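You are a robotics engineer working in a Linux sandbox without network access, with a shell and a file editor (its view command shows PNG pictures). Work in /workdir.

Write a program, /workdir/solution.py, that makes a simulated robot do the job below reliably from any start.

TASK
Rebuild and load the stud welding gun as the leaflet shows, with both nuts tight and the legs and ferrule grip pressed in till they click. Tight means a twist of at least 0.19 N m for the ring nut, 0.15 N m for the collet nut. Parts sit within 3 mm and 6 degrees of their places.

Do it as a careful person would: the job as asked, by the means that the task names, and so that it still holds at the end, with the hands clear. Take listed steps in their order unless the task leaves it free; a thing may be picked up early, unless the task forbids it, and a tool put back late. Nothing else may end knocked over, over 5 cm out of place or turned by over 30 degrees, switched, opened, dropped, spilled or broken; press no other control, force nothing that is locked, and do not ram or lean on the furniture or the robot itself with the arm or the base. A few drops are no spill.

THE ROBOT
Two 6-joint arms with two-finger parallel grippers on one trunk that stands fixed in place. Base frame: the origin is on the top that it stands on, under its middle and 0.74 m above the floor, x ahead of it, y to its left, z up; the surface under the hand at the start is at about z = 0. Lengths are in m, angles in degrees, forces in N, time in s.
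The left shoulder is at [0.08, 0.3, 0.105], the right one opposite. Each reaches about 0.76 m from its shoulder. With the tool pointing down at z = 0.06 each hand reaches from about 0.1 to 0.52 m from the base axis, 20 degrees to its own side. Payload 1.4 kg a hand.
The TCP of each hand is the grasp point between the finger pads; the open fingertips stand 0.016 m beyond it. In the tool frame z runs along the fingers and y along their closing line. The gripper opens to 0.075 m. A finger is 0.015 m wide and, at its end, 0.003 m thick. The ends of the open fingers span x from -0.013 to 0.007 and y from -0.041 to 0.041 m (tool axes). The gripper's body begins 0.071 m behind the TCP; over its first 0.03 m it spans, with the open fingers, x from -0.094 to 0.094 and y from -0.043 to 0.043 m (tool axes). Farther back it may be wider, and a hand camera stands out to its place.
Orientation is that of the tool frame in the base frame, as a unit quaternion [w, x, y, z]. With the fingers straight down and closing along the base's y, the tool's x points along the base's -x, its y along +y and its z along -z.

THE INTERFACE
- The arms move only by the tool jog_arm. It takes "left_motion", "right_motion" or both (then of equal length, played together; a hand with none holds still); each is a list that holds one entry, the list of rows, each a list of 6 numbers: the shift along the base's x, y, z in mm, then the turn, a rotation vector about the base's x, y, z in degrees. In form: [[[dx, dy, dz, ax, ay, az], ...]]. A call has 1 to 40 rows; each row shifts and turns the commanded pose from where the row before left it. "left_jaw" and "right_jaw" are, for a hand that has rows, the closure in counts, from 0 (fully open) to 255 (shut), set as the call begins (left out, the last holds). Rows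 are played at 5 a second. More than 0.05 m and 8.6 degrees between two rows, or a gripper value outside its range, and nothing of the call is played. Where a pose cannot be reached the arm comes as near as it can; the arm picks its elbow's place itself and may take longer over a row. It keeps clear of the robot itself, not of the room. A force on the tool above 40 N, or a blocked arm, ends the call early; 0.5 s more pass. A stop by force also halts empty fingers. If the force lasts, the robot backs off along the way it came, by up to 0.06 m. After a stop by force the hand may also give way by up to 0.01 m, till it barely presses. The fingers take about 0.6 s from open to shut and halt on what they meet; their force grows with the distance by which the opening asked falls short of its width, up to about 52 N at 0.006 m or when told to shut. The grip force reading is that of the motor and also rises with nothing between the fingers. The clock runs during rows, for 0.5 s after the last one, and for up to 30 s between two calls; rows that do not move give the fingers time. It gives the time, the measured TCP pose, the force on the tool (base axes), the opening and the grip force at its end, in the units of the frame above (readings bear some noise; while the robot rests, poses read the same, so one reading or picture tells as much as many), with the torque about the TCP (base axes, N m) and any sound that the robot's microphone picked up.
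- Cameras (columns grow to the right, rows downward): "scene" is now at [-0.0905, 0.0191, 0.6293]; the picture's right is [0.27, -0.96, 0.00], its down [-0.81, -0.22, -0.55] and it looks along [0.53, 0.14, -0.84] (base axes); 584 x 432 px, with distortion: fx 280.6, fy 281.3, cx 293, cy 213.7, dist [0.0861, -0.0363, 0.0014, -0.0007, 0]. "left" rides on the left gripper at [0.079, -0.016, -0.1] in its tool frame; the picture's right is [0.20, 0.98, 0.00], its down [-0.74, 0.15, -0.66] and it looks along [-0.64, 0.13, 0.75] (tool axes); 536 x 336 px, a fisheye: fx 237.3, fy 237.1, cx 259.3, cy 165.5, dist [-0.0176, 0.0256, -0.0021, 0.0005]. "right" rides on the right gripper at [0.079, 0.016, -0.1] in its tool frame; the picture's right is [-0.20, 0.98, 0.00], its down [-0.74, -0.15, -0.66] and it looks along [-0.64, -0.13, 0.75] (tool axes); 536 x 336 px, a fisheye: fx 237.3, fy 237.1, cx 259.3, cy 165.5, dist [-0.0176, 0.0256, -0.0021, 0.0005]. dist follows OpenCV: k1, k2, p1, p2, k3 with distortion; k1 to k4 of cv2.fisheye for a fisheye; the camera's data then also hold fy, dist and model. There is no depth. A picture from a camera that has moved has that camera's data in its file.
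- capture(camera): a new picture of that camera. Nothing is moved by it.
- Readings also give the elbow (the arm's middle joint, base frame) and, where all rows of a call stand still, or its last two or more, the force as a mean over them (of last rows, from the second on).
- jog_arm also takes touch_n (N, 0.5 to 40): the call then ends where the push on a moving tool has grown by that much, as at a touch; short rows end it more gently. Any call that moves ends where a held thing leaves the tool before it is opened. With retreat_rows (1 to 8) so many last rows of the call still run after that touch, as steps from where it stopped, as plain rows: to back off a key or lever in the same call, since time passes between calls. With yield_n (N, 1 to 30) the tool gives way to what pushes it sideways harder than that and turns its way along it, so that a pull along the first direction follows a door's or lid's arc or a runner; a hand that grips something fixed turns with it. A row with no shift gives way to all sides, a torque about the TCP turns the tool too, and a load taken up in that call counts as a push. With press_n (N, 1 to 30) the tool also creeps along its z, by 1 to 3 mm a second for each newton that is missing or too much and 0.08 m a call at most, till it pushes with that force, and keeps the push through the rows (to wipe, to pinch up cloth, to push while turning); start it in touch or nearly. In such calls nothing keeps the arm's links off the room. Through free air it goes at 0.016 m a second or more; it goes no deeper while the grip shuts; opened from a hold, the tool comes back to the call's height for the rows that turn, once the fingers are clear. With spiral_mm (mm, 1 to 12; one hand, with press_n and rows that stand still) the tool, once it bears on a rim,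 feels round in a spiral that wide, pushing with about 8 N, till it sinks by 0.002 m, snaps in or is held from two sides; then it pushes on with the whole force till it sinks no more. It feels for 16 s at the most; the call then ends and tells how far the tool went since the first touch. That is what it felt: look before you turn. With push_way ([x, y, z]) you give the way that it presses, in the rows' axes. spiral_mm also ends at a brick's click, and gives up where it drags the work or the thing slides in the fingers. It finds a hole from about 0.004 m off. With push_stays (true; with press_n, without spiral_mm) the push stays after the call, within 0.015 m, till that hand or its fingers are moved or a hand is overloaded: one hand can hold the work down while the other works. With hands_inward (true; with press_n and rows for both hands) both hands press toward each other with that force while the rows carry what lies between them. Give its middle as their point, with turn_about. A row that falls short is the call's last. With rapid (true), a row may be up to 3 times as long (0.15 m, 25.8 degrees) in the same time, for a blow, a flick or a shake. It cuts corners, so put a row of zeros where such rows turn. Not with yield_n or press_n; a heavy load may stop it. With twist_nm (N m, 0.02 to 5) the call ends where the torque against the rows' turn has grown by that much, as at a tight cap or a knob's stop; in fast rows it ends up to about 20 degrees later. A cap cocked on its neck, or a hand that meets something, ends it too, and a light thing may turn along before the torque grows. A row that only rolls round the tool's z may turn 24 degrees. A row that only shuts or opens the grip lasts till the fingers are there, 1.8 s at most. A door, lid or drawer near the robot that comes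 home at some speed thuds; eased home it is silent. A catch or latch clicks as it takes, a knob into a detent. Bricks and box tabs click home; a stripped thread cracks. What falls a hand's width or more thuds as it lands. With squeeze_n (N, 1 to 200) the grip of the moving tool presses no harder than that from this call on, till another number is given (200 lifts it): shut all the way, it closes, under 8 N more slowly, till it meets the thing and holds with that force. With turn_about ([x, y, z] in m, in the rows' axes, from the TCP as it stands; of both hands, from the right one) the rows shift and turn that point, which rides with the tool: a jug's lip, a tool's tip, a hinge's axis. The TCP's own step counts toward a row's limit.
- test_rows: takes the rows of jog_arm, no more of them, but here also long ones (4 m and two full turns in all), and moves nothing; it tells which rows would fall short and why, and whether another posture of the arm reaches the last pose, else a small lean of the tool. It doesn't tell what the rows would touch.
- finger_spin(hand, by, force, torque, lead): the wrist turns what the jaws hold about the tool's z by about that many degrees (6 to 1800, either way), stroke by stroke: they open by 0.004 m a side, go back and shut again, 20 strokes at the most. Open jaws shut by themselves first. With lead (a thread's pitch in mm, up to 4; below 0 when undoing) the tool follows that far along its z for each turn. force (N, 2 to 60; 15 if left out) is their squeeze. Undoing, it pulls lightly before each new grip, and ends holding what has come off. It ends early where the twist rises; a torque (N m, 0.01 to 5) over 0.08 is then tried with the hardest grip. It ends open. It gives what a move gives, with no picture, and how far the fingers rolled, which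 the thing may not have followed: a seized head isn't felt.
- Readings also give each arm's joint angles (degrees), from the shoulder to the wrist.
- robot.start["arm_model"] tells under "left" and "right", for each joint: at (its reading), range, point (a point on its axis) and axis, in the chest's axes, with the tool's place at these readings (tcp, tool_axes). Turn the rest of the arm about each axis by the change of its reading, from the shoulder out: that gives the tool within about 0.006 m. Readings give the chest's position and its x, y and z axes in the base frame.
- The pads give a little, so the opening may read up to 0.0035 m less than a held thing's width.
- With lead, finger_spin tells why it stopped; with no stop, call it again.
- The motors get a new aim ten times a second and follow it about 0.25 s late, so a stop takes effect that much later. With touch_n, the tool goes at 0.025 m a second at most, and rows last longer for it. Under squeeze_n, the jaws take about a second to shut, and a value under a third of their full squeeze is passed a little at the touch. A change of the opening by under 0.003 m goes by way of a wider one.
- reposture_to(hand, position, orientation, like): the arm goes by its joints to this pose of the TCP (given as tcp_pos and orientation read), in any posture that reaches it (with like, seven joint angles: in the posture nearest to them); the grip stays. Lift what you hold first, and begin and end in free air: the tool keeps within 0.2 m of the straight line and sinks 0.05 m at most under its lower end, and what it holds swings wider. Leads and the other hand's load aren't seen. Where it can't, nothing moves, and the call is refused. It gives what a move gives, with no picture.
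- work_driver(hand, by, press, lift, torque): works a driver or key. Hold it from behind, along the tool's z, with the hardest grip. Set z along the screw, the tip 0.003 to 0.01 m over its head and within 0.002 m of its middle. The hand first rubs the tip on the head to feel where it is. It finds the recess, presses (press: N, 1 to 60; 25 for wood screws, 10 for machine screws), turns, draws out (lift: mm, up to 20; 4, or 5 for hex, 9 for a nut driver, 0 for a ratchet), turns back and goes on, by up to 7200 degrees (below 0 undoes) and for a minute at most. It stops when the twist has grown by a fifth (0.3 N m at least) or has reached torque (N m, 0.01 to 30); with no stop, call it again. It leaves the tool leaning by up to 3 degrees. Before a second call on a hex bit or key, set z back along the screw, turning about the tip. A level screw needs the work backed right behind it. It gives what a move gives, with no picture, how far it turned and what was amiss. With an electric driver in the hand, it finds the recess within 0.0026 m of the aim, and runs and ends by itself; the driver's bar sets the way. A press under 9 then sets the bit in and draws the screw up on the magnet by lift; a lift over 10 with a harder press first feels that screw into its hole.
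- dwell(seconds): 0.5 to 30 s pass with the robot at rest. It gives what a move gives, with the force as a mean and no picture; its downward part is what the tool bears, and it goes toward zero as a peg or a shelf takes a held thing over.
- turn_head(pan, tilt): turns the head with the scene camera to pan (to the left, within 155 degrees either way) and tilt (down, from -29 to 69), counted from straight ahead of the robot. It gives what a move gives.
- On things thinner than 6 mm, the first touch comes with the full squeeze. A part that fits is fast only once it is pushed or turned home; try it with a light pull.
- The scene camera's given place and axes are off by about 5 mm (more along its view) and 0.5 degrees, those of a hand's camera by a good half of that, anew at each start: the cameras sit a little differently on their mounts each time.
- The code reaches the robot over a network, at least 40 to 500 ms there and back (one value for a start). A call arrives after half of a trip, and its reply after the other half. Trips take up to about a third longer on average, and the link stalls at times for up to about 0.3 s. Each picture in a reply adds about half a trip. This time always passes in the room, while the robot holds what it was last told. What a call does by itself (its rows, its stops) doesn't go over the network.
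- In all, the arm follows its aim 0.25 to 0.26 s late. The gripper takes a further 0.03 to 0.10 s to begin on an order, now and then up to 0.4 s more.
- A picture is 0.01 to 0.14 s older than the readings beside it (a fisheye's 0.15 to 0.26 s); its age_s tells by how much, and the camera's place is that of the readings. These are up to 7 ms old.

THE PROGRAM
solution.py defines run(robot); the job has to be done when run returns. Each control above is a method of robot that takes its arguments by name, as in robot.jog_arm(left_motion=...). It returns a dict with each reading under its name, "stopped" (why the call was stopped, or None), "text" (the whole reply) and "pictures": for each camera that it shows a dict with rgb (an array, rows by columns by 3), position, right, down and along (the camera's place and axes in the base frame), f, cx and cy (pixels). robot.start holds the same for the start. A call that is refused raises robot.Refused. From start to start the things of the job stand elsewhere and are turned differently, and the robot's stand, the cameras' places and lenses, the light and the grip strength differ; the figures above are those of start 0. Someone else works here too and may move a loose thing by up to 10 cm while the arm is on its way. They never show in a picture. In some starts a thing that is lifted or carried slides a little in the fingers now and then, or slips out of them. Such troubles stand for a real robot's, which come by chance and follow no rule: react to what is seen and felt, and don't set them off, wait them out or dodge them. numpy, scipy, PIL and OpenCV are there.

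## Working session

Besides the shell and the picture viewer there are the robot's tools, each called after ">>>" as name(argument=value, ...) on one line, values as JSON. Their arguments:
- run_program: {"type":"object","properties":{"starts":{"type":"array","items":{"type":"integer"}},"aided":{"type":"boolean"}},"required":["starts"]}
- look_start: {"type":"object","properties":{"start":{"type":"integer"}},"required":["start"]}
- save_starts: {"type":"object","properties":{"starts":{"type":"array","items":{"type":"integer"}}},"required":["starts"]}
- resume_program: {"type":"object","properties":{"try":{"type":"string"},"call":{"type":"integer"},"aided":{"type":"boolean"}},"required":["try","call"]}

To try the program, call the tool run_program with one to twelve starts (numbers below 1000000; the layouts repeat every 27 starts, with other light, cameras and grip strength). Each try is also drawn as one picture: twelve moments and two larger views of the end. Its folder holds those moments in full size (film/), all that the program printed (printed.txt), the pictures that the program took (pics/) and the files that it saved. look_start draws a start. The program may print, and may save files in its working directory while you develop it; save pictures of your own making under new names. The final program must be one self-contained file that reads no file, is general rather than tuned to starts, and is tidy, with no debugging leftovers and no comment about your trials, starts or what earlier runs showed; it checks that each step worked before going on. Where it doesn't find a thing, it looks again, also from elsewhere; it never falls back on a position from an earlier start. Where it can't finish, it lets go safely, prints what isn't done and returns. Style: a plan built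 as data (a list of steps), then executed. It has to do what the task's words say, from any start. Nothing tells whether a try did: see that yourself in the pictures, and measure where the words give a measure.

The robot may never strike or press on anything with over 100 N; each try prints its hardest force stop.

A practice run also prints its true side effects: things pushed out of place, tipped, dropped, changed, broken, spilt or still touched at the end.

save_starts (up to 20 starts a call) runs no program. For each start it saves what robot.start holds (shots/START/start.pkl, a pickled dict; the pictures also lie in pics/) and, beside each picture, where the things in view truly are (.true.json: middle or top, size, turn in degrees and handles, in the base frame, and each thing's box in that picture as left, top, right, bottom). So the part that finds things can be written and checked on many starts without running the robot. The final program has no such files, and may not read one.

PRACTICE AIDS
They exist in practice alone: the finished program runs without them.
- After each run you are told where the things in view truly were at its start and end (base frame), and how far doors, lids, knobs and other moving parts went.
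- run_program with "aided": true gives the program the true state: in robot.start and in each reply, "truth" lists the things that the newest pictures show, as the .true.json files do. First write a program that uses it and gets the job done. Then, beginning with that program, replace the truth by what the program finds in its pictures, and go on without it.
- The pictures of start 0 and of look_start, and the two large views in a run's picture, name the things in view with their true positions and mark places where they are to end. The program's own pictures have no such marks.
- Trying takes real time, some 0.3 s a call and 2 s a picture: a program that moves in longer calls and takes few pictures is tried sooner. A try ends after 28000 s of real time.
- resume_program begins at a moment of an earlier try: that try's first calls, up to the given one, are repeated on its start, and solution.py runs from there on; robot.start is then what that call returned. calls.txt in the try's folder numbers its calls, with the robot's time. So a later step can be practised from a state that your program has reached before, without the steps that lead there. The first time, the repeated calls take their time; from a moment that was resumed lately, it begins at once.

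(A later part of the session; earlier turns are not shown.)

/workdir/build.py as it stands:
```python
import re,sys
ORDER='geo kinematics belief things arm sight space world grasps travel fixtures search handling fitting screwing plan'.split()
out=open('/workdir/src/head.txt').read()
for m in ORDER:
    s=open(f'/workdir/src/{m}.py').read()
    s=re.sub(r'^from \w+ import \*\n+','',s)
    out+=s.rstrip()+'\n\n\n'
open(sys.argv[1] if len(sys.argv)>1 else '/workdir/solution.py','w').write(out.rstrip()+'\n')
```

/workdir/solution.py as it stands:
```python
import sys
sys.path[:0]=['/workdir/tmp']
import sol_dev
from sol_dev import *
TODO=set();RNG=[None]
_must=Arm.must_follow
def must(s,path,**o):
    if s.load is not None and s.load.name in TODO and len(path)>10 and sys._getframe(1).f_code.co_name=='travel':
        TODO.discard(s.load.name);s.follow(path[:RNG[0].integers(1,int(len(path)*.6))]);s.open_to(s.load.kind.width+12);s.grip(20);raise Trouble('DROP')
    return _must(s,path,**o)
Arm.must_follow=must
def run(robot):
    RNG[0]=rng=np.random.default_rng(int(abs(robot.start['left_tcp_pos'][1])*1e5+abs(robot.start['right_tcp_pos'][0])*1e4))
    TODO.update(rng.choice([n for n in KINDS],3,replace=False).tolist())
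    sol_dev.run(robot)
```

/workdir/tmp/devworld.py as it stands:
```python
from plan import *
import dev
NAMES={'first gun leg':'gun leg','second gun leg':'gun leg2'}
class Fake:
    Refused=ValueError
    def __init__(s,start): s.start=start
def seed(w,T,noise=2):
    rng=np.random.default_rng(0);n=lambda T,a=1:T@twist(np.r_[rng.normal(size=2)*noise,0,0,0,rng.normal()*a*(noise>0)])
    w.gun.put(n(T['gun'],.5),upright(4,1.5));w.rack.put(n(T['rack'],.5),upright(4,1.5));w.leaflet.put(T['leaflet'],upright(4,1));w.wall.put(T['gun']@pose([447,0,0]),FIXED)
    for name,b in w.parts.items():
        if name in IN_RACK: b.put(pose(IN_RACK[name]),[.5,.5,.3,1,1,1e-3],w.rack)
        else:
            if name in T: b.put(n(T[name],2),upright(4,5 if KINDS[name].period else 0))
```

```bash
cd /workdir && cat src/arm.py src/travel.py src/space.py
```

```text
from things import *

# ---------------------------------------------------------------- moving the arms


class Trouble(Exception):
    """A step did not work out; it may be tried again."""


@contextmanager
def undone_by(undo):
    """Gets the hand out of the way before a trouble is passed on."""
    try:
        yield
    except Trouble:
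        with suppress(Trouble):
            undo()
        raise


def read_pose(reply, side):
    w, x, y, z = reply[side + "_orientation"]
    return pose(np.array(reply[side + "_tcp_pos"]) * 1000, Rotation.from_quat([x, y, z, w]).as_matrix())


def read_joints(reply, side):
    """The joint angles, sharpened with the more finely read position of the TCP."""
    a, sign = reply[side + "_joint angles"], 1 if side == "right" else -1
    q = np.array([sign * a[0], a[1], a[3] - 90, a[4] - 90, sign * (90 - a[5]), -sign * a[6]])
    J = joint_rates(side, q)[:3]
    miss = read_pose(reply, side)[:3, 3] - forward(side, q)[:3, 3]
    return q + J.T @ np.linalg.solve(J @ J.T + 2 * np.eye(3), miss)


class Arm:
    """One arm with soft, sticky joints: its aim has to lead it by the joints' friction."""

    STIFFNESS = np.array([80.0, 80, 80, 10, 10, 10]) * 1000 * RAD ** 2
    FULL_WIDTH = 75.0
    BLOCKED = 1.9

    def __init__(self, rig, side, wrist):
        self.rig, self.side, self.wrist = rig, side, wrist
        self.command = read_pose(rig.reply, side)
        self.friction = np.array([0.34, 0.58, 0.58, 0.38, 0.3, 0.4])
        self.bias = np.zeros(6)
        self.load = None
        self.read(rig.reply)

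    def read(self, reply):
        self.joints = read_joints(reply, self.side)
        self.width = reply[self.side + "_width"] * 1000
        self.wrist.move(self.joints)

    @property
    def pose(self):
        return self.wrist.pose

    @property
    def aim(self):
        return inverse(self.side, self.command)

    @property
    def strain(self):
        """How far each joint is pushed back from its aim."""
        return self.aim - self.joints - self.bias

    def give(self, force, torque=(0, 0, 0), point=None):
        """The lead of the joints that makes the hand exert this force (N) and torque (N m)."""
        point = None if point is None else point - self.wrist.offsets[6:]
        rates = joint_rates(self.side, self.joints + self.wrist.offsets[:6], point)
        return rates.T @ np.concatenate([force, np.multiply(torque, 1000 * RAD)]) / self.STIFFNESS

    def play(self, aims, width=None, rest=1, **options):
        """Sends the joint aims as rows; tells whether all were played."""
        goals = [self.command]
        for aim in aims:
            goals += straight(goals[-1], forward(self.side, aim.clip(*LIMITS[self.side] + [[0.7], [-0.7]])), 45, 8)
        goals = goals[1:] + goals[-1:] * rest
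        if width is not None:
            options[self.side + "_jaw"] = round(255 * float(np.clip(1 - width / self.FULL_WIDTH, 0, 1)))
        while goals:
            batch, goals = goals[:40], goals[40:]
            rows = [[*map(float, b[:3, 3] - a[:3, 3]), *map(float, rotvec(b[:3, :3] @ a[:3, :3].T))]
                    for a, b in zip([self.command] + batch, batch)]
            reply = self.rig.call("jog_arm", **{self.side + "_motion": [rows]}, **options)
            self.command = batch[-1]
            if reply["stopped"] or any("out of reach" in key for key in reply):
                self.command = read_pose(reply, self.side)
                if "now the measured one" not in (reply["stopped"] or ""):
                    self.restart()
                return False
        return True

    def restart(self):
        """Aims the arm at where it is, whatever the robot has made of the rows so far."""
        reply, side = self.rig.reply, self.side
        with suppress(Trouble):
            self.rig.call("reposture_to", hand=side, position=reply[side + "_tcp_pos"],
                          orientation=reply[side + "_orientation"], like=reply[side + "_joint angles"])
            self.command, self.bias = read_pose(reply, side), np.zeros(6)

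    def follow(self, path, push=0, free=True, **options):
        """Goes through joint angles, leading each joint the way that it is about to turn.

        A free move is to touch nothing; it fails where the joints end far from their goal."""
        start, path = self.joints, np.array(path)
        steps = np.diff(np.vstack([start, path]), axis=0)
        ways = np.sign(steps) * np.minimum(np.abs(steps) * len(path) / 0.12, 1) ** 2
        done = self.play(path + ways * self.friction + self.bias + push, **options)
        if done and free and np.abs(path[-1] - self.joints).max() > self.BLOCKED:
            self.restart()
            return False
        if done and free:
            miss = (path[-1] - self.joints).clip(-0.6, 0.6) * (np.abs(ways[-1]) == 1)
            self.bias += 0.4 * miss
            self.friction = (self.friction + 0.15 * miss * ways[-1]).clip(0.15, 1.2)
        return done

    def must_follow(self, path, **options):
        """Follows a path; a free move that ends just short of its goal gets a second try."""
        done = self.follow(path, **options)
        if not done and options.get("free", True) and np.abs(path[-1] - self.joints).max() < 6:
            done = not self.rig.reply["stopped"] and self.follow(between(self.joints, path[-1], 1.5))
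        if not done:
            raise Trouble(f"the {self.side} arm was stopped")

    def joints_along(self, poses):
        path = self.wrist.joints_for(np.array(poses))
        if joint_room(self.side, path).min() < 0:
            raise Trouble(f"the {self.side} arm cannot reach that far")
        return path

    def glide(self, goal, mm=10.0, degrees=4.0, **options):
        """Goes straight to a true pose of the tool, so far per row."""
        self.must_follow(self.joints_along(straight(self.pose, goal, mm, degrees)), **options)

    def settle(self, goal, tolerance=0.5, point=(0, 0, 0), tries=4):
        """Brings a point of the tool to where the goal has it; the wrist makes the finest steps."""
        for _ in range(tries):
            miss = apply(goal, point) - apply(self.pose, point)
            askew = norm(rotvec(inv(self.pose) @ goal))
            if norm(miss * [1, 1, 0.5]) < tolerance and askew < 0.6 + tolerance:
                return True
            step = self.joints_along([goal])[0] - self.joints
            level = joint_rates(self.side, self.joints, apply(forward(self.side, self.joints), point))[:2]
            still = np.abs(step) < [0.25, 0.15, 0.15, 0, 0, 0.4]
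            wrist = level[:, 3:5]
            step[3:5] += wrist.T @ np.linalg.solve(wrist @ wrist.T + 0.5 * np.eye(2), level @ (step * still))
            self.must_follow(between(self.joints, self.joints + step * ~still, 1.5))
        return False

    def relax(self, **options):
        """Takes all strain off the joints, where they are."""
        return self.play([self.joints + self.bias], **options)

    def open_to(self, width):
        self.play([], width=width, rest=2, squeeze_n=200)

    def grip(self, force):
        self.play([], width=0, rest=3, squeeze_n=force)


class Rig:
    """The robot: passes calls on, and keeps the arms' readings and whether a catch was last heard to take."""

    def __init__(self, robot, belief):
        self.robot, self.reply, self.clicked = robot, robot.start, False
        self.arms = {side: Arm(self, side, Wrist(belief, side)) for side in SIDES}

    def call(self, control, **arguments):
        try:
            self.reply = getattr(self.robot, control)(**arguments)
        except self.robot.Refused as refusal:
            raise Trouble(f"{control} was refused: {refusal}") from refusal
        for arm in self.arms.values():
            arm.read(self.reply)
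        return self.listen(self.reply)

    def listen(self, reply):
        for sound in re.findall("snap|pop", str([value for key, value in reply.items() if "heard" in key])):
            self.clicked = sound == "snap"
        return reply

    def picture(self, camera):
        return Picture(self.listen(self.robot.capture(camera=camera))["pictures"][camera])
from grasps import *

# ---------------------------------------------------------------- getting there and looking

SIGHT_LINE = rot_y(-27) @ UP
TUCKED = (-35.0, -5, -12, 0, 0)


def travel(world, arm, goal, width=None, shove=True):
    """Takes the arm, with its load, clear of everything to a true pose of the tool; the other may have to make way."""
    q, other = arm.joints_along([goal])[0], world.other(arm)
    if np.abs(arm.bias).max() > 1.3:
        arm.restart()
    space = Space(world, arm, max(arm.width, width or 0), None if arm.load is None else (arm.load, arm.load.local))
    unsure = np.sqrt(np.trace(world.belief.doubt(None, arm.wrist)[:3, :3]))
    way = not space.meets_other(q) and (space.path(q, 22 + unsure) or space.path(q, 10 + unsure / 2))
    if way:
        arm.must_follow(paced(arm.side, way), **({} if width is None else dict(width=width, squeeze_n=200)))
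    elif shove and other.load is None:
        park(world, other, shove=False)
        travel(world, arm, goal, width, False)
    else:
        raise Trouble(f"no free way for the {arm.side} arm")


def park(world, arm, turn=15, shove=True):
    """Draws the arm back to its own side, high over the table."""
    outward = 1 if arm.side == "left" else -1
    q = np.array([(outward * (turn + more), *TUCKED) for more in (0, 20, 40, -15)])
    room = Space(world, arm, arm.FULL_WIDTH).room(q)
    if room.max() < 0:
        raise Trouble(f"there is no room for the {arm.side} arm")
    travel(world, arm, arm.wrist.true(q[room.clip(None, 45).argmax()]), shove=shove)


def viewpoints(world, arm, target, pitches, distances):
    """Poses of the tool whose camera has the target just clear of the fingertips, and their costs."""
    mount = world.cameras[arm.side].local[:3, 3]
    turns = [pointing(yaw, pitch) for yaw in range(0, 360, 12) for pitch in pitches]
    tools = np.array([pose(target - R @ (far * SIGHT_LINE + mount), R) for R in turns for far in distances])
    space = Space(world, arm, arm.FULL_WIDTH, alone=True)
    costs = posture_costs(space, tools)
    tools, costs = tools[np.isfinite(costs)], costs[np.isfinite(costs)]
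    if not len(costs):
        raise Trouble(f"the {arm.side} hand cannot look there")
    q = arm.wrist.joints_for(tools)
    eyes = tools[:, :3, :3] @ mount + tools[:, :3, 3]
    screens = [(body.shape, shifted(body.pose, -target)) for body in world.fixtures if body.found]
    costs += 30 * hidden(eyes - target, screens) + np.abs(q - arm.joints).max(1) / 40
    return tools, costs + (30 - space.room(q)).clip(0) / 2


def travel_to_best(world, arm, tools, costs, shove):
    """Takes the open hand to the cheapest of the poses that there is a way to."""
    for _ in range(3):
        best = tools[costs.argmin()]
        with suppress(Trouble):
            if norm(best[:3, 3] - arm.pose[:3, 3]) > 15:
                travel(world, arm, best, arm.FULL_WIDTH, shove)
            return
        costs = costs + 1e3 * (np.linalg.norm(tools[:, :3, 3] - best[:3, 3], axis=1) < 110)
    raise Trouble(f"no free way for the {arm.side} arm")


def stand_by(world, arm, busy):
    """Puts the arm where its camera sees the gun from the side, clear of the other hand's poses busy.

    Where there is no such place, it stays."""
    with suppress(Trouble):
        tools, costs = viewpoints(world, arm, apply(world.gun.pose, 165 * UP), (10, 25, 40, 55), (270, 330, 400, 470))
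        other = world.other(arm)
        stops = other.wrist.joints_for(np.array(busy))
        way = np.concatenate([np.linspace(a, b, 4) for a, b in zip([other.joints, *stops], stops)])[1:]
        balls = outline_balls(arm, arm.wrist.joints_for(tools))
        gaps = ball_gaps(balls, outline_balls(other, way).reshape(1, -1, 4))
        costs += 3 * (45 - np.minimum(gaps, ball_gaps(balls, outline_balls(other, other.joints[None])))).clip(0)
        sight = unit((world.gun.position - tools[:, :3, 3]) * [1, 1, 0])
        costs += (80 + 25 * min(world.setbacks, 3) - gaps).clip(0) / 2 + 8 * (sight @ np.cross(busy[-1][:3, 1], UP)) ** 2
        costs += np.linalg.norm(tools[:, :2, 3] - world.gun.position[:2], axis=1) / 40
        travel_to_best(world, arm, tools, costs, False)
from sight import *

# ---------------------------------------------------------------- keeping clear


def ball_gaps(a, b):
    """The smallest gap between the balls a (n, i, 4) and b (n or 1, j, 4)."""
    squares = ((a[..., :3] ** 2).sum(-1)[:, :, None] + (b[..., :3] ** 2).sum(-1)[:, None]
               - 2 * a[..., :3] @ np.swapaxes(b[..., :3], 1, 2))
    return (np.sqrt(squares.clip(0)) - a[:, :, None, 3] - b[:, None, :, 3]).min((1, 2))


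def load_balls(body, T):
    """Balls that enclose a body held at T in the tool."""
    size = body.high - body.low
    axis = int(size.argmax())
    radius = np.sort(size)[1] / 2
    steps = np.linspace(radius * 0.6, size[axis] - radius * 0.6, int(size[axis] / radius)) - size[axis] / 2
    centres = body.middle + steps[:, None] * np.eye(3)[axis]
    return np.column_stack([apply(T, centres), np.full(len(steps), radius * 1.1)])


def outline_balls(arm, q):
    """For joint angles (n, 6) the balls that roughly enclose the arm down to its fingertips."""
    hand = np.vstack([body_balls(arm.side)[-4:], (-66, 0, -80, 48), (-20, 0, -75, 50), (-10, 0, -35, 48), (0, 0, 0, 40)])
    return np.concatenate(arm_balls(arm.wrist, np.nan_to_num(q), hand), 1)


class Space:
    """The room that one arm has, with its fingers open so wide and a load in them."""

    KEEP_OUT = box((-48, 48), (-106, 106), (0, 55))
    UNSEEN = 45

    def __init__(self, world, arm, width, load=None, ignore=(), alone=False):
        self.arm, self.alone = arm, alone
        fine = np.vstack([finger_balls(width), *([] if load is None else [load_balls(*load)])])
        self.tool, self.fine = np.vstack([body_balls(arm.side), fine]), len(fine)
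        self.bodies = [body for body in world.bodies
                       if body.found and body not in ignore and not isinstance(body.parent, Wrist)]
        other = world.other(arm)
        self.other = outline_balls(other, other.joints[None])[:, :len(LINK_BALLS[0]) if alone else None]

    def gaps(self, q):
        """For joint angles (n, 6) the margins (n, 8) of the fingers and load, of the rest of the arm to things,
        table, arm feet, itself and the other arm, of the joints, and the hand's lowest height."""
        groups = arm_balls(self.arm.wrist, np.nan_to_num(q), self.tool)
        balls, hand = np.concatenate(groups[1:], 1), np.concatenate(groups[3:], 1)
        flat, bulk = balls.reshape(-1, 4), hand[:, :-self.fine]
        near = (np.min([body.distance(flat[:, :3]) - body.berth for body in self.bodies], 0) - flat[:, 3]).reshape(len(q), -1)
        heights = hand[..., 2] - hand[..., 3]
        feet = np.min([self.KEEP_OUT.distance(bulk[..., :3].reshape(-1, 3) - SHOULDER[side] * [1, 1, 0])
                       for side in SIDES], 0).reshape(len(q), -1) - bulk[..., 3]
        itself = np.minimum(ball_gaps(hand, groups[0]) - 14, ball_gaps(hand, groups[1]) + 8)
        return np.stack([near[:, -self.fine:].min(1), near[:, :-self.fine].min(1), heights[:, :-self.fine].min(1),
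                         feet.min(1) + 10, itself, ball_gaps(balls, self.other) - (25 if self.alone else 30),
                         joint_room(self.arm.side, q) * 8, heights.min(1)], 1)

    def margins(self, q):
        """The gaps on the way, where things may stand unseen on the table."""
        return self.gaps(q) - self.UNSEEN * np.eye(8)[-1]

    def room(self, q):
        return self.margins(q).min(1)

    def meets_other(self, q):
        return self.gaps(q[None])[0, 5] < 0

    def path(self, goal, wanted):
        """Joint angles that lead from where the arm is to the goal, or None."""
        ends = np.array([self.arm.joints, goal])
        scale = np.array([1.0, 1, 1, 0.6, 0.45, 0.25])
        spare = self.margins(ends) - 2

        def free(a, b):
            q = np.array(between(a, b, 1.6 / scale))
            away = np.linalg.norm((q[:, None] - ends) * scale, axis=2)
            needed = np.minimum(wanted, (spare + 0.7 * away[..., None]).min(1))
            return all((self.margins(q[i]) >= needed[i]).all() for i in (slice(len(q) // 2 % 5, None, 5), slice(None)))

        def grow(tree, target):
            nodes, parents = tree
            i = int(np.linalg.norm((np.array(nodes) - target) * scale, axis=1).argmin())
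            for q in between(nodes[i], target, 14 / scale):
                if not free(nodes[i], q):
                    return None
                nodes.append(q)
                parents.append(i)
                i = len(nodes) - 1
            return i

        def branch(tree, i):
            return [tree[0][i]] + (branch(tree, tree[1][i]) if i else [])

        if free(*ends):
            return list(ends)
        rng = np.random.default_rng(1)
        trees = ([ends[0]], [0]), ([ends[1]], [0])
        for turn in range(600):
            a, b = trees[turn % 2], trees[1 - turn % 2]
            share = rng.uniform()
            target = share * ends[0] + (1 - share) * ends[1] + rng.normal(size=6) * (10 + turn / 15) * [1, 1, 1, 1, .5, .5]
            size = len(a[0])
            grow(a, target.clip(*LIMITS[self.arm.side]))
            met = grow(b, a[0][-1]) if len(a[0]) > size else None
            if met is not None:
                way = branch(a, len(a[0]) - 1)[::-1] + branch(b, met)[1:]
                return self.shortened(way[::-1] if turn % 2 else way, free)
        return None

    @staticmethod
    def shortened(way, free):
        short = [0]
        while short[-1] < len(way) - 1:
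            short.append(next(j for j in range(len(way) - 1, short[-1], -1)
                              if j == short[-1] + 1 or free(way[short[-1]], way[j])))
        return [way[i] for i in short]


def paced(side, corners):
    """Rows of joint angles along a path's legs, slower where each leg begins and ends."""
    rows = []
    for a, b in zip(corners, corners[1:]):
        poses = forward(side, np.linspace(a, b, 9))
        length = np.linalg.norm(np.diff(poses[:, :3, 3], axis=0), axis=1).sum()
        turn = sum(norm(rotvec(inv(A) @ B)) for A, B in zip(poses, poses[1:]))
        t = np.array(between(0.0, 1.0, 1 / max(length / 26, turn / 5.5, np.abs(b - a).max() / 6, 2)))
        rows += list(a + (b - a) * (t - 0.11 * np.sin(2 * np.pi * t))[:, None])
    return rows
```

```bash
cd /workdir && cp solution.py tmp/sol_inj_now.py && python3 build.py && wc -l solution.py && python3 -c "import solution" && cat tmp/sol_dev.py && cat tmp/harness.py | head -120
```

```text
2638 solution.py
import sys
sys.path[:0]=['/workdir/tmp']
from harness import *
import plan,search,travel as tv,builtins
_carry=plan.carry_out;W={}
def say(text):
    e=sys.exc_info()[1]
    if e is None: return print('\n'+text)
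    w=W['w'];n=STATE['tag'];dump(w,'trouble%d'%STATE['calls'])
    fr=traceback.extract_tb(e.__traceback__)
    p=w.parts.get(n)
    print('\n  !! c%d i%d'%(STATE['calls'],len(LOG)-1),str(e).replace('the '+n+' ',''),'@',fr[-2].name,*([apply(p.pose,p.middle).round().astype(int),'t%d'%lean(p.pose),'true',brief(n)] if p else []),end='')
    if not isinstance(e,Trouble): print(traceback.format_exc()[-500:])
plan.print=say
def carry(w,step):
    W['w']=w;n=getattr(step,'name','survey');tag(n);print(' |%s t%d'%(n.split()[-1],STATE['t']),end='')
    try: return _carry(w,step)
    finally:
        if n=='survey': print(' c%d'%STATE['calls'],*[p.name+' MISSING' for p in w.parts.values() if not p.found],end='')
plan.carry_out=carry
@guarded
def run(robot): plan.run(Spy(robot))
import sys,pickle,traceback,time,os
sys.path[:0]=['/workdir','/workdir/src','/workdir/tmp']
from devworld import *
import sight
np.set_printoptions(precision=2,suppress=True,linewidth=170)
LOG=[];STATE=dict(calls=0,tag='',truth=None,t=0)
class Spy:
    def __init__(s,robot): s._r=robot;s.Refused=robot.Refused;s.start=robot.start;STATE['truth']=robot.start.get('truth')
    def __getattr__(s,k):
        def f(**kw):
            STATE['calls']+=1;r=getattr(s._r,k)(**kw)
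            if r.get('truth'): STATE['truth']=r['truth']
            STATE['t']=r.get('time_s',STATE['t'])
            extra={k:v for k,v in r.items() if not any(x in k for x in ('tcp_pos','orientation','_force','mean force','torque','_width','joint angles','elbow','chest','head pan','time_s','text','pictures','truth','stopped','joints allow','stops so far','taken','pictures taken'))}
            st=(r.get('stopped') or '').replace('; the commanded pose is now the measured one','').replace(' (the readings are from after the stop)','')
            if (extra and list(extra.values()) not in (['snap'],['thud'])) or (st and 'torque grew' not in st): print(' [!',STATE['calls'],st,*[str(v)[-75:-20] or v for v in extra.values()],end=']')
            return r
        return f
def hook(View):
    _init=View.__init__;_fit=View.fit;_find=View.find
    def init(s,world,name,picture):
        _init(s,world,name,picture)
        s.rec=dict(jpg=cv2.imencode('.png',picture.rgb,[cv2.IMWRITE_PNG_COMPRESSION,1])[1],data=(picture.given,picture.f,picture.c,picture.k,picture.fisheye),cam=name,tag=STATE['tag'],call=STATE['calls'],fits=[],t=STATE['t'],truth=STATE['truth'],
            joints={k:a.joints for k,a in world.arms.items()},width={k:a.width for k,a in world.arms.items()},view=s);LOG.append(s.rec)
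        if len(LOG)>1: freeze(LOG[-2])
        if len(LOG)>8: LOG[-4].pop('view',None)
    def fit(s,shape,predicted,doubt,covers,tint=None):
        f=_fit(s,shape,predicted,doubt,covers,tint)
        if f is not None: s.rec['fits'].append((getattr(s,'who','fingers'),f.trust,f.outline.project(f.pose)[0].astype(np.float32),untwist(inv(predicted)@f.pose),f.pose))
        s.who='fingers';freeze(s.rec,True);return f
    def find(s,body,*a,**k): s.who=body.name;return _find(s,body,*a,**k)
    View.__init__,View.fit,View.find=init,fit,find
def freeze(rec,keep=False):
    v=rec.get('view')
    if v is None: return
    if keep or 'camT' not in rec:
        rec['camT']=v.camera.pose;rec['mount']=v.camera.local;rec['poses']={b.name:b.pose for b in v.world.bodies if b.found};rec['wrists']={k:a.pose for k,a in v.world.arms.items()}
        rec['parents']={b.name:getattr(b.parent,'side',getattr(b.parent,'name',None)) for b in v.world.bodies if b.found}
hook(sight.View)
MOVES=[]
_follow=Arm.follow
def follow(s,path,push=0,free=True,**o):
    q0,a0,path=s.joints,s.aim,np.array(path);b,f=s.bias.copy(),s.friction.copy();r=_follow(s,path,push,free,**o)
    MOVES.append(dict(side=s.side,q0=q0,a0=a0,path=path,q1=s.joints,a1=s.aim,push=push,free=free,done=r,bias=b,friction=f,tag=STATE['tag'],call=STATE['calls'],width=s.width));return r
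Arm.follow=follow
def layout(robot):
    T=truths(robot.start['truth']);L=pickle.load(open('/workdir/tmp/layouts.pkl','rb'))
    return min(L.values(),key=lambda l:sum(norm(l[k][:2,3]-T[k][:2,3]) for k in T if k in l and 'leg' not in k))
def seeded(robot):
    w=World(Spy(robot));seed(w,layout(robot))
    for v in w.first_views.values():
        for b in (w.gun,w.rack): v.measure(b)
    return w
def truths(things):
    T={}
    for t in things:
        n=t['name']
        if n in T: n+='2'
        T[n]=pose([t['centre'][0]*1000,t['centre'][1]*1000,t['foot_top_z'][0]*1000],rot_z(t['yaw']))
    return T
def told(name):
    return [(t['centre'],t['foot_top_z'],t['tilt'],t['yaw']) for t in STATE['truth'] or [] if t['name'] in name]
def checkpoint(w,name,extra=None):
    r=w.rig.robot;w.rig.robot=None;fv=w.first_views;w.first_views=None;rep=w.rig.reply;w.rig.reply={k:v for k,v in rep.items() if k!='pictures'}
    pickle.dump((w,STATE['calls'],extra),open(f'cp_{name}.pkl','wb'));w.rig.robot=r;w.first_views=fv;print('== checkpoint',name,'call',STATE['calls'],'t',STATE['t'])
def restore(robot,path):
    w,STATE['calls'],extra=pickle.load(open(path,'rb'));w.rig.robot=Spy(robot);return w,extra
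def guarded(f):
    def run(robot):
        t=time.time()
        try: f(robot)
        except Exception: print(traceback.format_exc()[-1200:])
        for r in LOG: freeze(r);r.pop('view',None)
        pickle.dump(MOVES,open('moves.pkl','wb'));pickle.dump(LOG,open('log.pkl','wb'));print('real %.0f s cpu %.0f s'%(time.time()-t,time.process_time()))
    return run
def tag(t): STATE['tag']=t
import fitting,screwing,handling
def trace(cls,name,fmt):
    f=getattr(cls,name)
    def g(s,*a,**k):
        r=f(s,*a,**k);print(fmt(s,r,*a),end='');return r
    setattr(cls,name,g)
trace(Insertion,'go_straight',lambda s,r:' %g:%.0f'%(s.gate.height,s.height) if s.height>s.gate.height-1 else '')
trace(Insertion,'go_slanted',lambda s,r,*a:'/%.0f'%s.height)
trace(Insertion,'go_down',lambda s,r:' d=%.1f%s'%(s.height,'c' if s.world.rig.clicked else ''))
trace(Strokes,'wrench',lambda s,r:' %d%s %.2f'%(s.turned,'' if r else ' no',s.world.rig.reply[s.arm.side+'_ft_torque'][2]))
_seen=fitting.seen_seated
def seen(world,part,seat,*a):
    r=_seen(world,part,seat,*a);d=untwist(inv(seat)@part.local)
    if not r or norm(d[:2])>1.8 or abs(d[2])>1.6: print(' seat',d.round(1)[:5] if part.found else None,end='')
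    return r
fitting.seen_seated=screwing.seen_seated=seen
_hold=handling.check_hold
def hold(view,part):
    T=part.local;_hold(view,part);d=untwist(inv(contact(part))@inv(T)@part.local@contact(part))
    if norm(d[:3])>4 or norm(d[3:5])>8: print(' SLID',d.round().astype(int),end='')
handling.check_hold=fitting.check_hold=hold
def brief(name):
    return ' '.join('(%d,%d z%d-%d t%d y%d)'%(c[0]*1000,c[1]*1000,z[0]*1000,z[1]*1000,t,y) for c,z,t,y in told([name.replace('first ','').replace('second ','')]))

def dump(w,name):
    r,fv,rep=w.rig.robot,w.first_views,w.rig.reply;w.rig.robot=w.first_views=None;w.rig.reply={k:v for k,v in rep.items() if k!='pictures'}
    pickle.dump(w,open(name+'.pkl','wb'));w.rig.robot,w.first_views,w.rig.reply=r,fv,rep
```

>>> run_program(starts=[200,203,206,209,212,215])

```text
start 200: the program ran to its end; ended at 977 s after 531 calls; force stops 0; side effects: none; picture: runs/038_start200/film.png
truly, at the start (base frame, m): plunge spring middle [0.135, 0.061, 0.011], turned -24.0 degrees; gun piston middle [0.281, 0.257, 0.029], turned -39.0 degrees; dust bellows middle [0.199, 0.341, 0.011], turned 15.0 degrees; stud collet middle [0.429, 0.144, 0.019], turned 93.0 degrees; long weld stud middle [0.33, -0.145, 0.029], turned -90.0 degrees; foot plate middle [0.185, -0.371, 0.006], turned -134.0 degrees; ceramic ferrule middle [0.147, 0.013, 0.008], turned 74.0 degrees; ring nut middle [0.265, -0.027, 0.008], turned 4.0 degrees; collet nut middle [0.276, 0.464, 0.008], turned 178.0 degrees; gun leg middle [0.33, -0.195, 0.063], turned -90.0 degrees; gun leg middle [0.33, -0.245, 0.063], turned -90.0 degrees; ferrule grip middle [0.262, -0.162, 0.01], turned -75.0 degrees; leaflet middle [0.576, 0.408, 0.133],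 turned -90.0 degrees
truly, at the end (base frame, m): gun piston middle [0.28, 0.1, 0.141], turned -92.0 degrees; dust bellows middle [0.28, 0.1, 0.142], turned 15.0 degrees; stud collet middle [0.28, 0.1, 0.173], turned 94.0 degrees; long weld stud middle [0.279, 0.101, 0.198], turned -90.0 degrees; foot plate middle [0.28, 0.101, 0.2], turned -90.0 degrees; ceramic ferrule middle [0.28, 0.1, 0.214], turned 105.0 degrees; ring nut middle [0.28, 0.1, 0.123], turned -11.0 degrees; collet nut middle [0.28, 0.1, 0.166], turned 106.0 degrees; gun leg middle [0.28, 0.146, 0.149], turned -130.0 degrees; gun leg middle [0.28, 0.054, 0.149], turned -30.0 degrees; ferrule grip middle [0.28, 0.101, 0.205], turned -74.0 degrees; leaflet middle [0.576, 0.408, 0.133], turned -90.0 degrees
The gun is rebuilt and loaded.

start 203: the program ran to its end; ended at 861 s after 494 calls; force stops 0; side effects: none; picture: runs/038_start203/film.png
truly, at the start (base frame, m): plunge spring middle [0.152, 0.125, 0.011], turned 104.0 degrees; gun piston middle [0.226, 0.306, 0.029], turned -44.0 degrees; dust bellows middle [0.328, 0.258, 0.011], turned -129.0 degrees; stud collet middle [0.329, -0.117, 0.019], turned -42.0 degrees; long weld stud middle [0.38, -0.145, 0.029], turned -90.0 degrees; foot plate middle [0.232, -0.088, 0.006], turned -7.0 degrees; ceramic ferrule middle [0.185, -0.023, 0.008], turned -165.0 degrees; ring nut middle [0.24, 0.252, 0.008], turned -91.0 degrees; collet nut middle [0.232, 0.466, 0.008], turned 163.0 degrees; gun leg middle [0.38, -0.195, 0.063], turned -90.0 degrees; gun leg middle [0.38, -0.245, 0.063], turned -90.0 degrees; ferrule grip middle [0.3, -0.347, 0.01], turned -8.0 degrees; leaflet middle [0.556, 0.392, 0.133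], turned -75.0 degrees
truly, at the end (base frame, m): gun piston middle [0.33, 0.1, 0.141], turned -2.0 degrees; dust bellows middle [0.33, 0.1, 0.142], turned -140.0 degrees; stud collet middle [0.33, 0.1, 0.173], turned 4.0 degrees; long weld stud middle [0.33, 0.1, 0.198], turned -10.0 degrees; foot plate middle [0.329, 0.1, 0.2], turned 90.0 degrees; ceramic ferrule middle [0.329, 0.1, 0.214], turned -144.0 degrees; ring nut middle [0.33, 0.1, 0.123], turned 179.0 degrees; collet nut middle [0.33, 0.1, 0.166], turned 20.0 degrees; gun leg middle [0.33, 0.146, 0.149], turned -50.0 degrees; gun leg middle [0.33, 0.054, 0.149], turned -50.0 degrees; ferrule grip middle [0.329, 0.1, 0.205], turned 3.0 degrees; leaflet middle [0.556, 0.392, 0.133], turned -75.0 degrees
The gun is rebuilt and loaded.

start 206: the program ran to its end; ended at 986 s after 569 calls; force stops 0; side effects: none; picture: runs/038_start206/film.png
truly, at the start (base frame, m): plunge spring middle [0.264, -0.254, 0.011], turned -23.0 degrees; gun piston middle [0.334, 0.286, 0.029], turned 37.0 degrees; dust bellows middle [0.483, 0.258, 0.011], turned 175.0 degrees; stud collet middle [0.425, -0.144, 0.019], turned -163.0 degrees; long weld stud middle [0.38, -0.245, 0.029], turned -90.0 degrees; foot plate middle [0.199, 0.111, 0.006], turned -89.0 degrees; ceramic ferrule middle [0.362, -0.429, 0.008], turned -3.0 degrees; ring nut middle [0.378, 0.181, 0.008], turned -95.0 degrees; collet nut middle [0.427, 0.072, 0.008], turned 145.0 degrees; gun leg middle [0.38, -0.295, 0.063], turned -90.0 degrees; gun leg middle [0.38, -0.345, 0.063], turned -90.0 degrees; ferrule grip middle [0.541, -0.08, 0.01], turned -90.0 degrees; leaflet middle [0.634, 0.306, 0.133], turned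 -86.0 degrees
truly, at the end (base frame, m): gun piston middle [0.33, 0.0, 0.141], turned -2.0 degrees; dust bellows middle [0.33, 0.0, 0.142], turned 157.0 degrees; stud collet middle [0.33, 0.0, 0.173], turned -158.0 degrees; foot plate middle [0.33, 0.0, 0.2], turned -90.0 degrees; ceramic ferrule middle [0.33, 0.0, 0.214], turned -41.0 degrees; ring nut middle [0.33, 0.0, 0.123], turned -104.0 degrees; collet nut middle [0.33, 0.0, 0.166], turned -159.0 degrees; gun leg middle [0.33, 0.046, 0.149], turned -30.0 degrees; gun leg middle [0.33, -0.046, 0.149], turned -41.0 degrees; ferrule grip middle [0.329, 0.0, 0.205], turned -140.0 degrees
While fitting the plunge spring: the right arm cannot reach that far.
While fitting the collet nut: the collet nut is not where it was.
While fitting the collet nut: the collet nut is not where it was.
While fitting the ceramic ferrule: the ceramic ferrule has moved.
While fitting the ceramic ferrule: the ceramic ferrule is not where it was.
The gun is rebuilt and loaded.

start 209: the program ran to its end; ended at 345 s after 98 calls; force stops 0; side effects: none; picture: runs/038_start209/film.png
truly, at the start (base frame, m): plunge spring middle [0.452, 0.144, 0.011], turned 9.0 degrees; gun piston middle [0.151, 0.248, 0.029], turned 91.0 degrees; dust bellows middle [0.131, 0.432, 0.011], turned -179.0 degrees; stud collet middle [0.152, -0.125, 0.019], turned -96.0 degrees; long weld stud middle [0.38, -0.145, 0.029], turned -90.0 degrees; foot plate middle [0.31, -0.377, 0.006], turned 21.0 degrees; ceramic ferrule middle [0.421, -0.017, 0.008], turned 158.0 degrees; ring nut middle [0.232, 0.397, 0.008], turned -35.0 degrees; collet nut middle [0.34, 0.329, 0.008], turned 177.0 degrees; gun leg middle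 [0.38, -0.195, 0.063], turned -90.0 degrees; gun leg middle [0.38, -0.245, 0.063], turned -90.0 degrees; ferrule grip middle [0.185, -0.27, 0.01], turned -177.0 degrees; leaflet middle [0.505, 0.396, 0.133], turned -99.0 degrees
truly, at the end (base frame, m): gun piston middle [0.151, 0.248, 0.029], turned 91.0 degrees; dust bellows middle [0.131, 0.432, 0.011], turned -179.0 degrees; stud collet middle [0.152, -0.125, 0.019], turned -96.0 degrees; long weld stud middle [0.38, -0.145, 0.029], turned -90.0 degrees; foot plate middle [0.31, -0.377, 0.006], turned 21.0 degrees; ceramic ferrule middle [0.421, -0.017, 0.008], turned 158.0 degrees; ring nut middle [0.232, 0.397, 0.008], turned -35.0 degrees; collet nut middle [0.34, 0.329, 0.008], turned 177.0 degrees; gun leg middle [0.38, -0.195, 0.063], turned -90.0 degrees; gun leg middle [0.38, -0.245, 0.063], turned -90.0 degrees; ferrule grip middle [0.185, -0.27, 0.01], turned -177.0 degrees; leaflet middle [0.499, 0.408, 0.133], turned -101.0 degrees
While fitting the plunge spring: the plunge spring is not between the fingers.
While fitting the plunge spring: no arm can bring the plunge spring to its place.
While fitting the plunge spring: no arm can bring the plunge spring to its place.
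While fitting the plunge spring: no arm can bring the plunge spring to its place.
While fitting the plunge spring: no arm can bring the plunge spring to its place.
While fitting the plunge spring: no arm can bring the plunge spring to its place.
While fitting the plunge spring: no arm can bring the plunge spring to its place.
While fitting the plunge spring: no arm can bring the plunge spring to its place.
While fitting the plunge spring: no arm can bring the plunge spring to its place.
While fitting the plunge spring: no arm can bring the plunge spring to its place.
Not done: fitting the plunge spring, fitting the gun piston, fitting the ring nut, tightening the ring nut, fitting the dust bellows, fitting the stud collet, fitting the collet nut, tightening the collet nut, fitting the long weld stud, fitting the first gun leg, fitting the second gun leg, fitting the foot plate, fitting the ferrule grip, fitting the ceramic ferrule.

start 212: the program ran to its end; ended at 917 s after 502 calls; force stops 0; side effects: none; picture: runs/038_start212/film.png
truly, at the start (base frame, m): plunge spring middle [0.216, 0.12, 0.011], turned -43.0 degrees; gun piston middle [0.402, 0.468, 0.029], turned 138.0 degrees; dust bellows middle [0.263, 0.338, 0.011], turned 4.0 degrees; stud collet middle [0.292, 0.217, 0.019], turned 167.0 degrees; long weld stud middle [0.38, -0.145, 0.029], turned -90.0 degrees; foot plate middle [0.148, -0.116, 0.006], turned 113.0 degrees; ceramic ferrule middle [0.426, 0.005, 0.008], turned -157.0 degrees; ring nut middle [0.201, 0.361, 0.008], turned 81.0 degrees; collet nut middle [0.432, 0.286, 0.008], turned -43.0 degrees; gun leg middle [0.38, -0.195, 0.063], turned -90.0 degrees; gun leg middle [0.38, -0.245, 0.063],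 turned -90.0 degrees; ferrule grip middle [0.431, 0.141, 0.01], turned -84.0 degrees; leaflet middle [0.597, 0.431, 0.133], turned -91.0 degrees
truly, at the end (base frame, m): gun piston middle [0.33, 0.1, 0.141], turned 90.0 degrees; dust bellows middle [0.33, 0.1, 0.142], turned -55.0 degrees; stud collet middle [0.33, 0.1, 0.173], turned 155.0 degrees; long weld stud middle [0.33, 0.1, 0.198], turned -10.0 degrees; foot plate middle [0.33, 0.1, 0.2], turned 90.0 degrees; ceramic ferrule middle [0.33, 0.1, 0.214], turned 154.0 degrees; ring nut middle [0.33, 0.1, 0.123], turned 142.0 degrees; collet nut middle [0.33, 0.1, 0.166], turned -102.0 degrees; gun leg middle [0.33, 0.146, 0.149], turned -60.0 degrees; gun leg middle [0.33, 0.054, 0.149], turned -60.0 degrees; ferrule grip middle [0.33, 0.1, 0.205], turned 5.0 degrees
The gun is rebuilt and loaded.

start 215: the program ran to its end; ended at 945 s after 539 calls; force stops 0; side effects: none; picture: runs/038_start215/film.png
truly, at the start (base frame, m): plunge spring middle [0.181, 0.065, 0.011], turned 152.0 degrees; gun piston middle [0.238, 0.173, 0.029], turned 44.0 degrees; dust bellows middle [0.416, -0.004, 0.011], turned -46.0 degrees; stud collet middle [0.385, -0.286, 0.019], turned -150.0 degrees; long weld stud middle [0.33, -0.195, 0.029], turned -90.0 degrees; foot plate middle [0.229, -0.136, 0.006], turned -169.0 degrees; ceramic ferrule middle [0.434, -0.281, 0.008], turned -108.0 degrees; ring nut middle [0.398, 0.24, 0.008], turned 140.0 degrees; collet nut middle [0.131, 0.108, 0.008], turned -40.0 degrees; gun leg middle [0.33, -0.245, 0.063], turned -90.0 degrees; gun leg middle [0.33, -0.295, 0.063], turned -90.0 degrees; ferrule grip middle [0.142, -0.016, 0.01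], turned -170.0 degrees; leaflet middle [0.584, 0.326, 0.133], turned -97.0 degrees
truly, at the end (base frame, m): gun piston middle [0.28, 0.05, 0.141], turned -1.0 degrees; dust bellows middle [0.28, 0.05, 0.142], turned -91.0 degrees; stud collet middle [0.28, 0.05, 0.173], turned -141.0 degrees; foot plate middle [0.28, 0.05, 0.2], turned -90.0 degrees; ceramic ferrule middle [0.28, 0.05, 0.214], turned -77.0 degrees; ring nut middle [0.28, 0.05, 0.123], turned 60.0 degrees; collet nut middle [0.28, 0.05, 0.166], turned -31.0 degrees; gun leg middle [0.28, 0.096, 0.149], turned -131.0 degrees; gun leg middle [0.28, 0.004, 0.149], turned -30.0 degrees; ferrule grip middle [0.28, 0.05, 0.205], turned -100.0 degrees; leaflet middle [0.584, 0.326, 0.133], turned -97.0 degrees
The gun is rebuilt and loaded.
```

View /workdir/runs/038_start209/film.png

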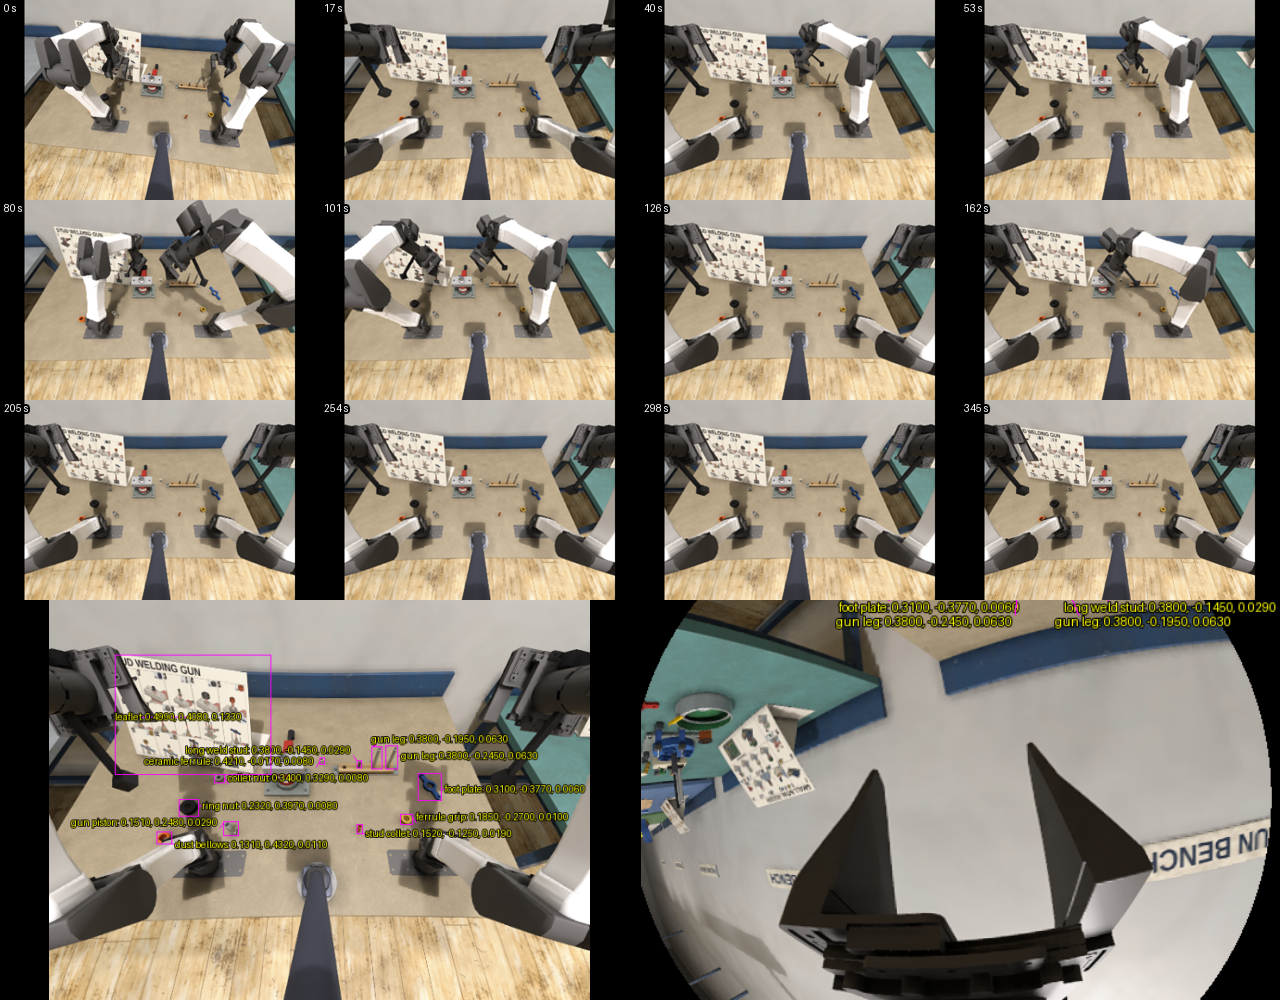

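```bash
cd /workdir && cp solution.py tmp/solution_038.py && ls runs/038_start209 runs/038_start209/pics | head -80; cut -c1-170 runs/038_start209/calls.txt | head -100
```

```text
runs/038_start209:
calls.txt
film
film.png
pics
printed.txt
solution.py

runs/038_start209/pics:
000_left.json
000_left.png
000_right.json
000_right.png
000_scene.json
000_scene.png
005_scene.json
005_scene.png
009_left.json
009_left.png
012_left.json
012_left.png
016_right.json
016_right.png
019_right.json
019_right.png
022_scene.json
022_scene.png
025_right.json
025_right.png
029_left.json
029_left.png
032_left.json
032_left.png
035_left.json
035_left.png
046_scene.json
046_scene.png
048_right.json
048_right.png
052_left.json
052_left.png
063_left.json
063_left.png
066_left.json
066_left.png
070_right.json
070_right.png
072_right.json
072_right.png
089_left.json
089_left.png
091_left.json
091_left.png
095_right.json
095_right.png
097_right.json
097_right.png
114_left.json
114_left.png
116_left.json
116_left.png
120_right.json
120_right.png
122_right.json
122_right.png
1 3.7 s jog_arm
2 6.9 s jog_arm
3 8.0 s turn_head
4 8.1 s capture
5 17.3 s turn_head
6 20.1 s jog_arm
7 20.2 s capture
8 25.0 s jog_arm
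9 25.1 s capture
10 31.9 s jog_arm
11 35.9 s jog_arm
12 35.9 s capture
13 40.5 s jog_arm
14 40.5 s capture
15 47.9 s jog_arm
16 48.0 s capture
17 53.1 s jog_arm
18 53.2 s capture
19 67.5 s jog_arm
20 71.9 s jog_arm
21 72.0 s capture
22 74.8 s jog_arm
23 74.9 s capture
24 76.3 s jog_arm
25 77.9 s jog_arm
26 77.9 s capture
27 79.3 s jog_arm
28 80.3 s jog_arm
29 81.3 s jog_arm
30 83.5 s jog_arm
31 84.7 s jog_arm
32 87.1 s jog_arm
33 88.1 s jog_arm
34 89.1 s jog_arm
35 89.2 s capture
36 92.6 s jog_arm
37 92.7 s capture
38 94.1 s reposture_to
39 101.3 s jog_arm
40 101.3 s capture
41 116.4 s jog_arm
42 117.4 s jog_arm
43 121.4 s jog_arm
44 125.6 s jog_arm
45 141.1 s jog_arm
46 142.1 s jog_arm
47 145.8 s jog_arm
48 145.9 s capture
49 150.7 s jog_arm
50 150.8 s capture
51 157.1 s jog_arm
52 161.6 s jog_arm
53 161.6 s capture
54 165.7 s jog_arm
55 165.8 s capture
56 172.8 s jog_arm
57 186.6 s jog_arm
58 187.6 s jog_arm
59 188.8 s jog_arm
60 190.0 s jog_arm
61 204.9 s jog_arm
62 205.9 s jog_arm
63 207.1 s jog_arm
64 208.3 s jog_arm
65 221.7 s jog_arm
66 222.7 s jog_arm
67 226.3 s jog_arm
68 226.4 s capture
69 231.3 s jog_arm
70 231.4 s capture
71 237.8 s jog_arm
72 242.2 s jog_arm
73 242.3 s capture
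74 246.6 s jog_arm
75 246.7 s capture
76 253.8 s jog_arm
77 266.8 s jog_arm
78 267.7 s jog_arm
79 268.9 s jog_arm
80 270.1 s jog_arm
81 282.6 s jog_arm
82 283.6 s jog_arm
83 284.8 s jog_arm
84 286.0 s jog_arm
85 298.3 s jog_arm
86 299.3 s jog_arm
87 302.9 s jog_arm
88 303.0 s capture
89 308.2 s jog_arm
90 308.2 s capture
91 315.0 s jog_arm
92 319.4 s jog_arm
93 319.5 s capture
94 323.7 s jog_arm
95 323.8 s capture
96 330.9 s jog_arm
97 343.6 s jog_arm
98 344.8 s jog_arm
```

```bash
cd /workdir && cat > tmp/mont.py <<'E'
import sys,cv2,numpy as np
run=sys.argv[1];ims=[]
import glob
for n in sys.argv[2:]:
    f=glob.glob(f'/workdir/runs/{run}/pics/{int(n):03d}_*.png')[0];im=cv2.imread(f)
    if 'scene' not in f: im=im[::-1,::-1]
    im=cv2.resize(im,(670,420));cv2.putText(im,n,(5,20),0,0.7,(0,255,0),2);ims.append(im)
if len(ims)%2: ims.append(ims[0]*0)
cv2.imwrite('/workdir/tmp/a.png',np.vstack([np.hstack(ims[i:i+2]) for i in range(0,len(ims),2)]))
E
python3 tmp/mont.py 038_start209 29 32 35 46 48 52
```

```text
(no output)
```

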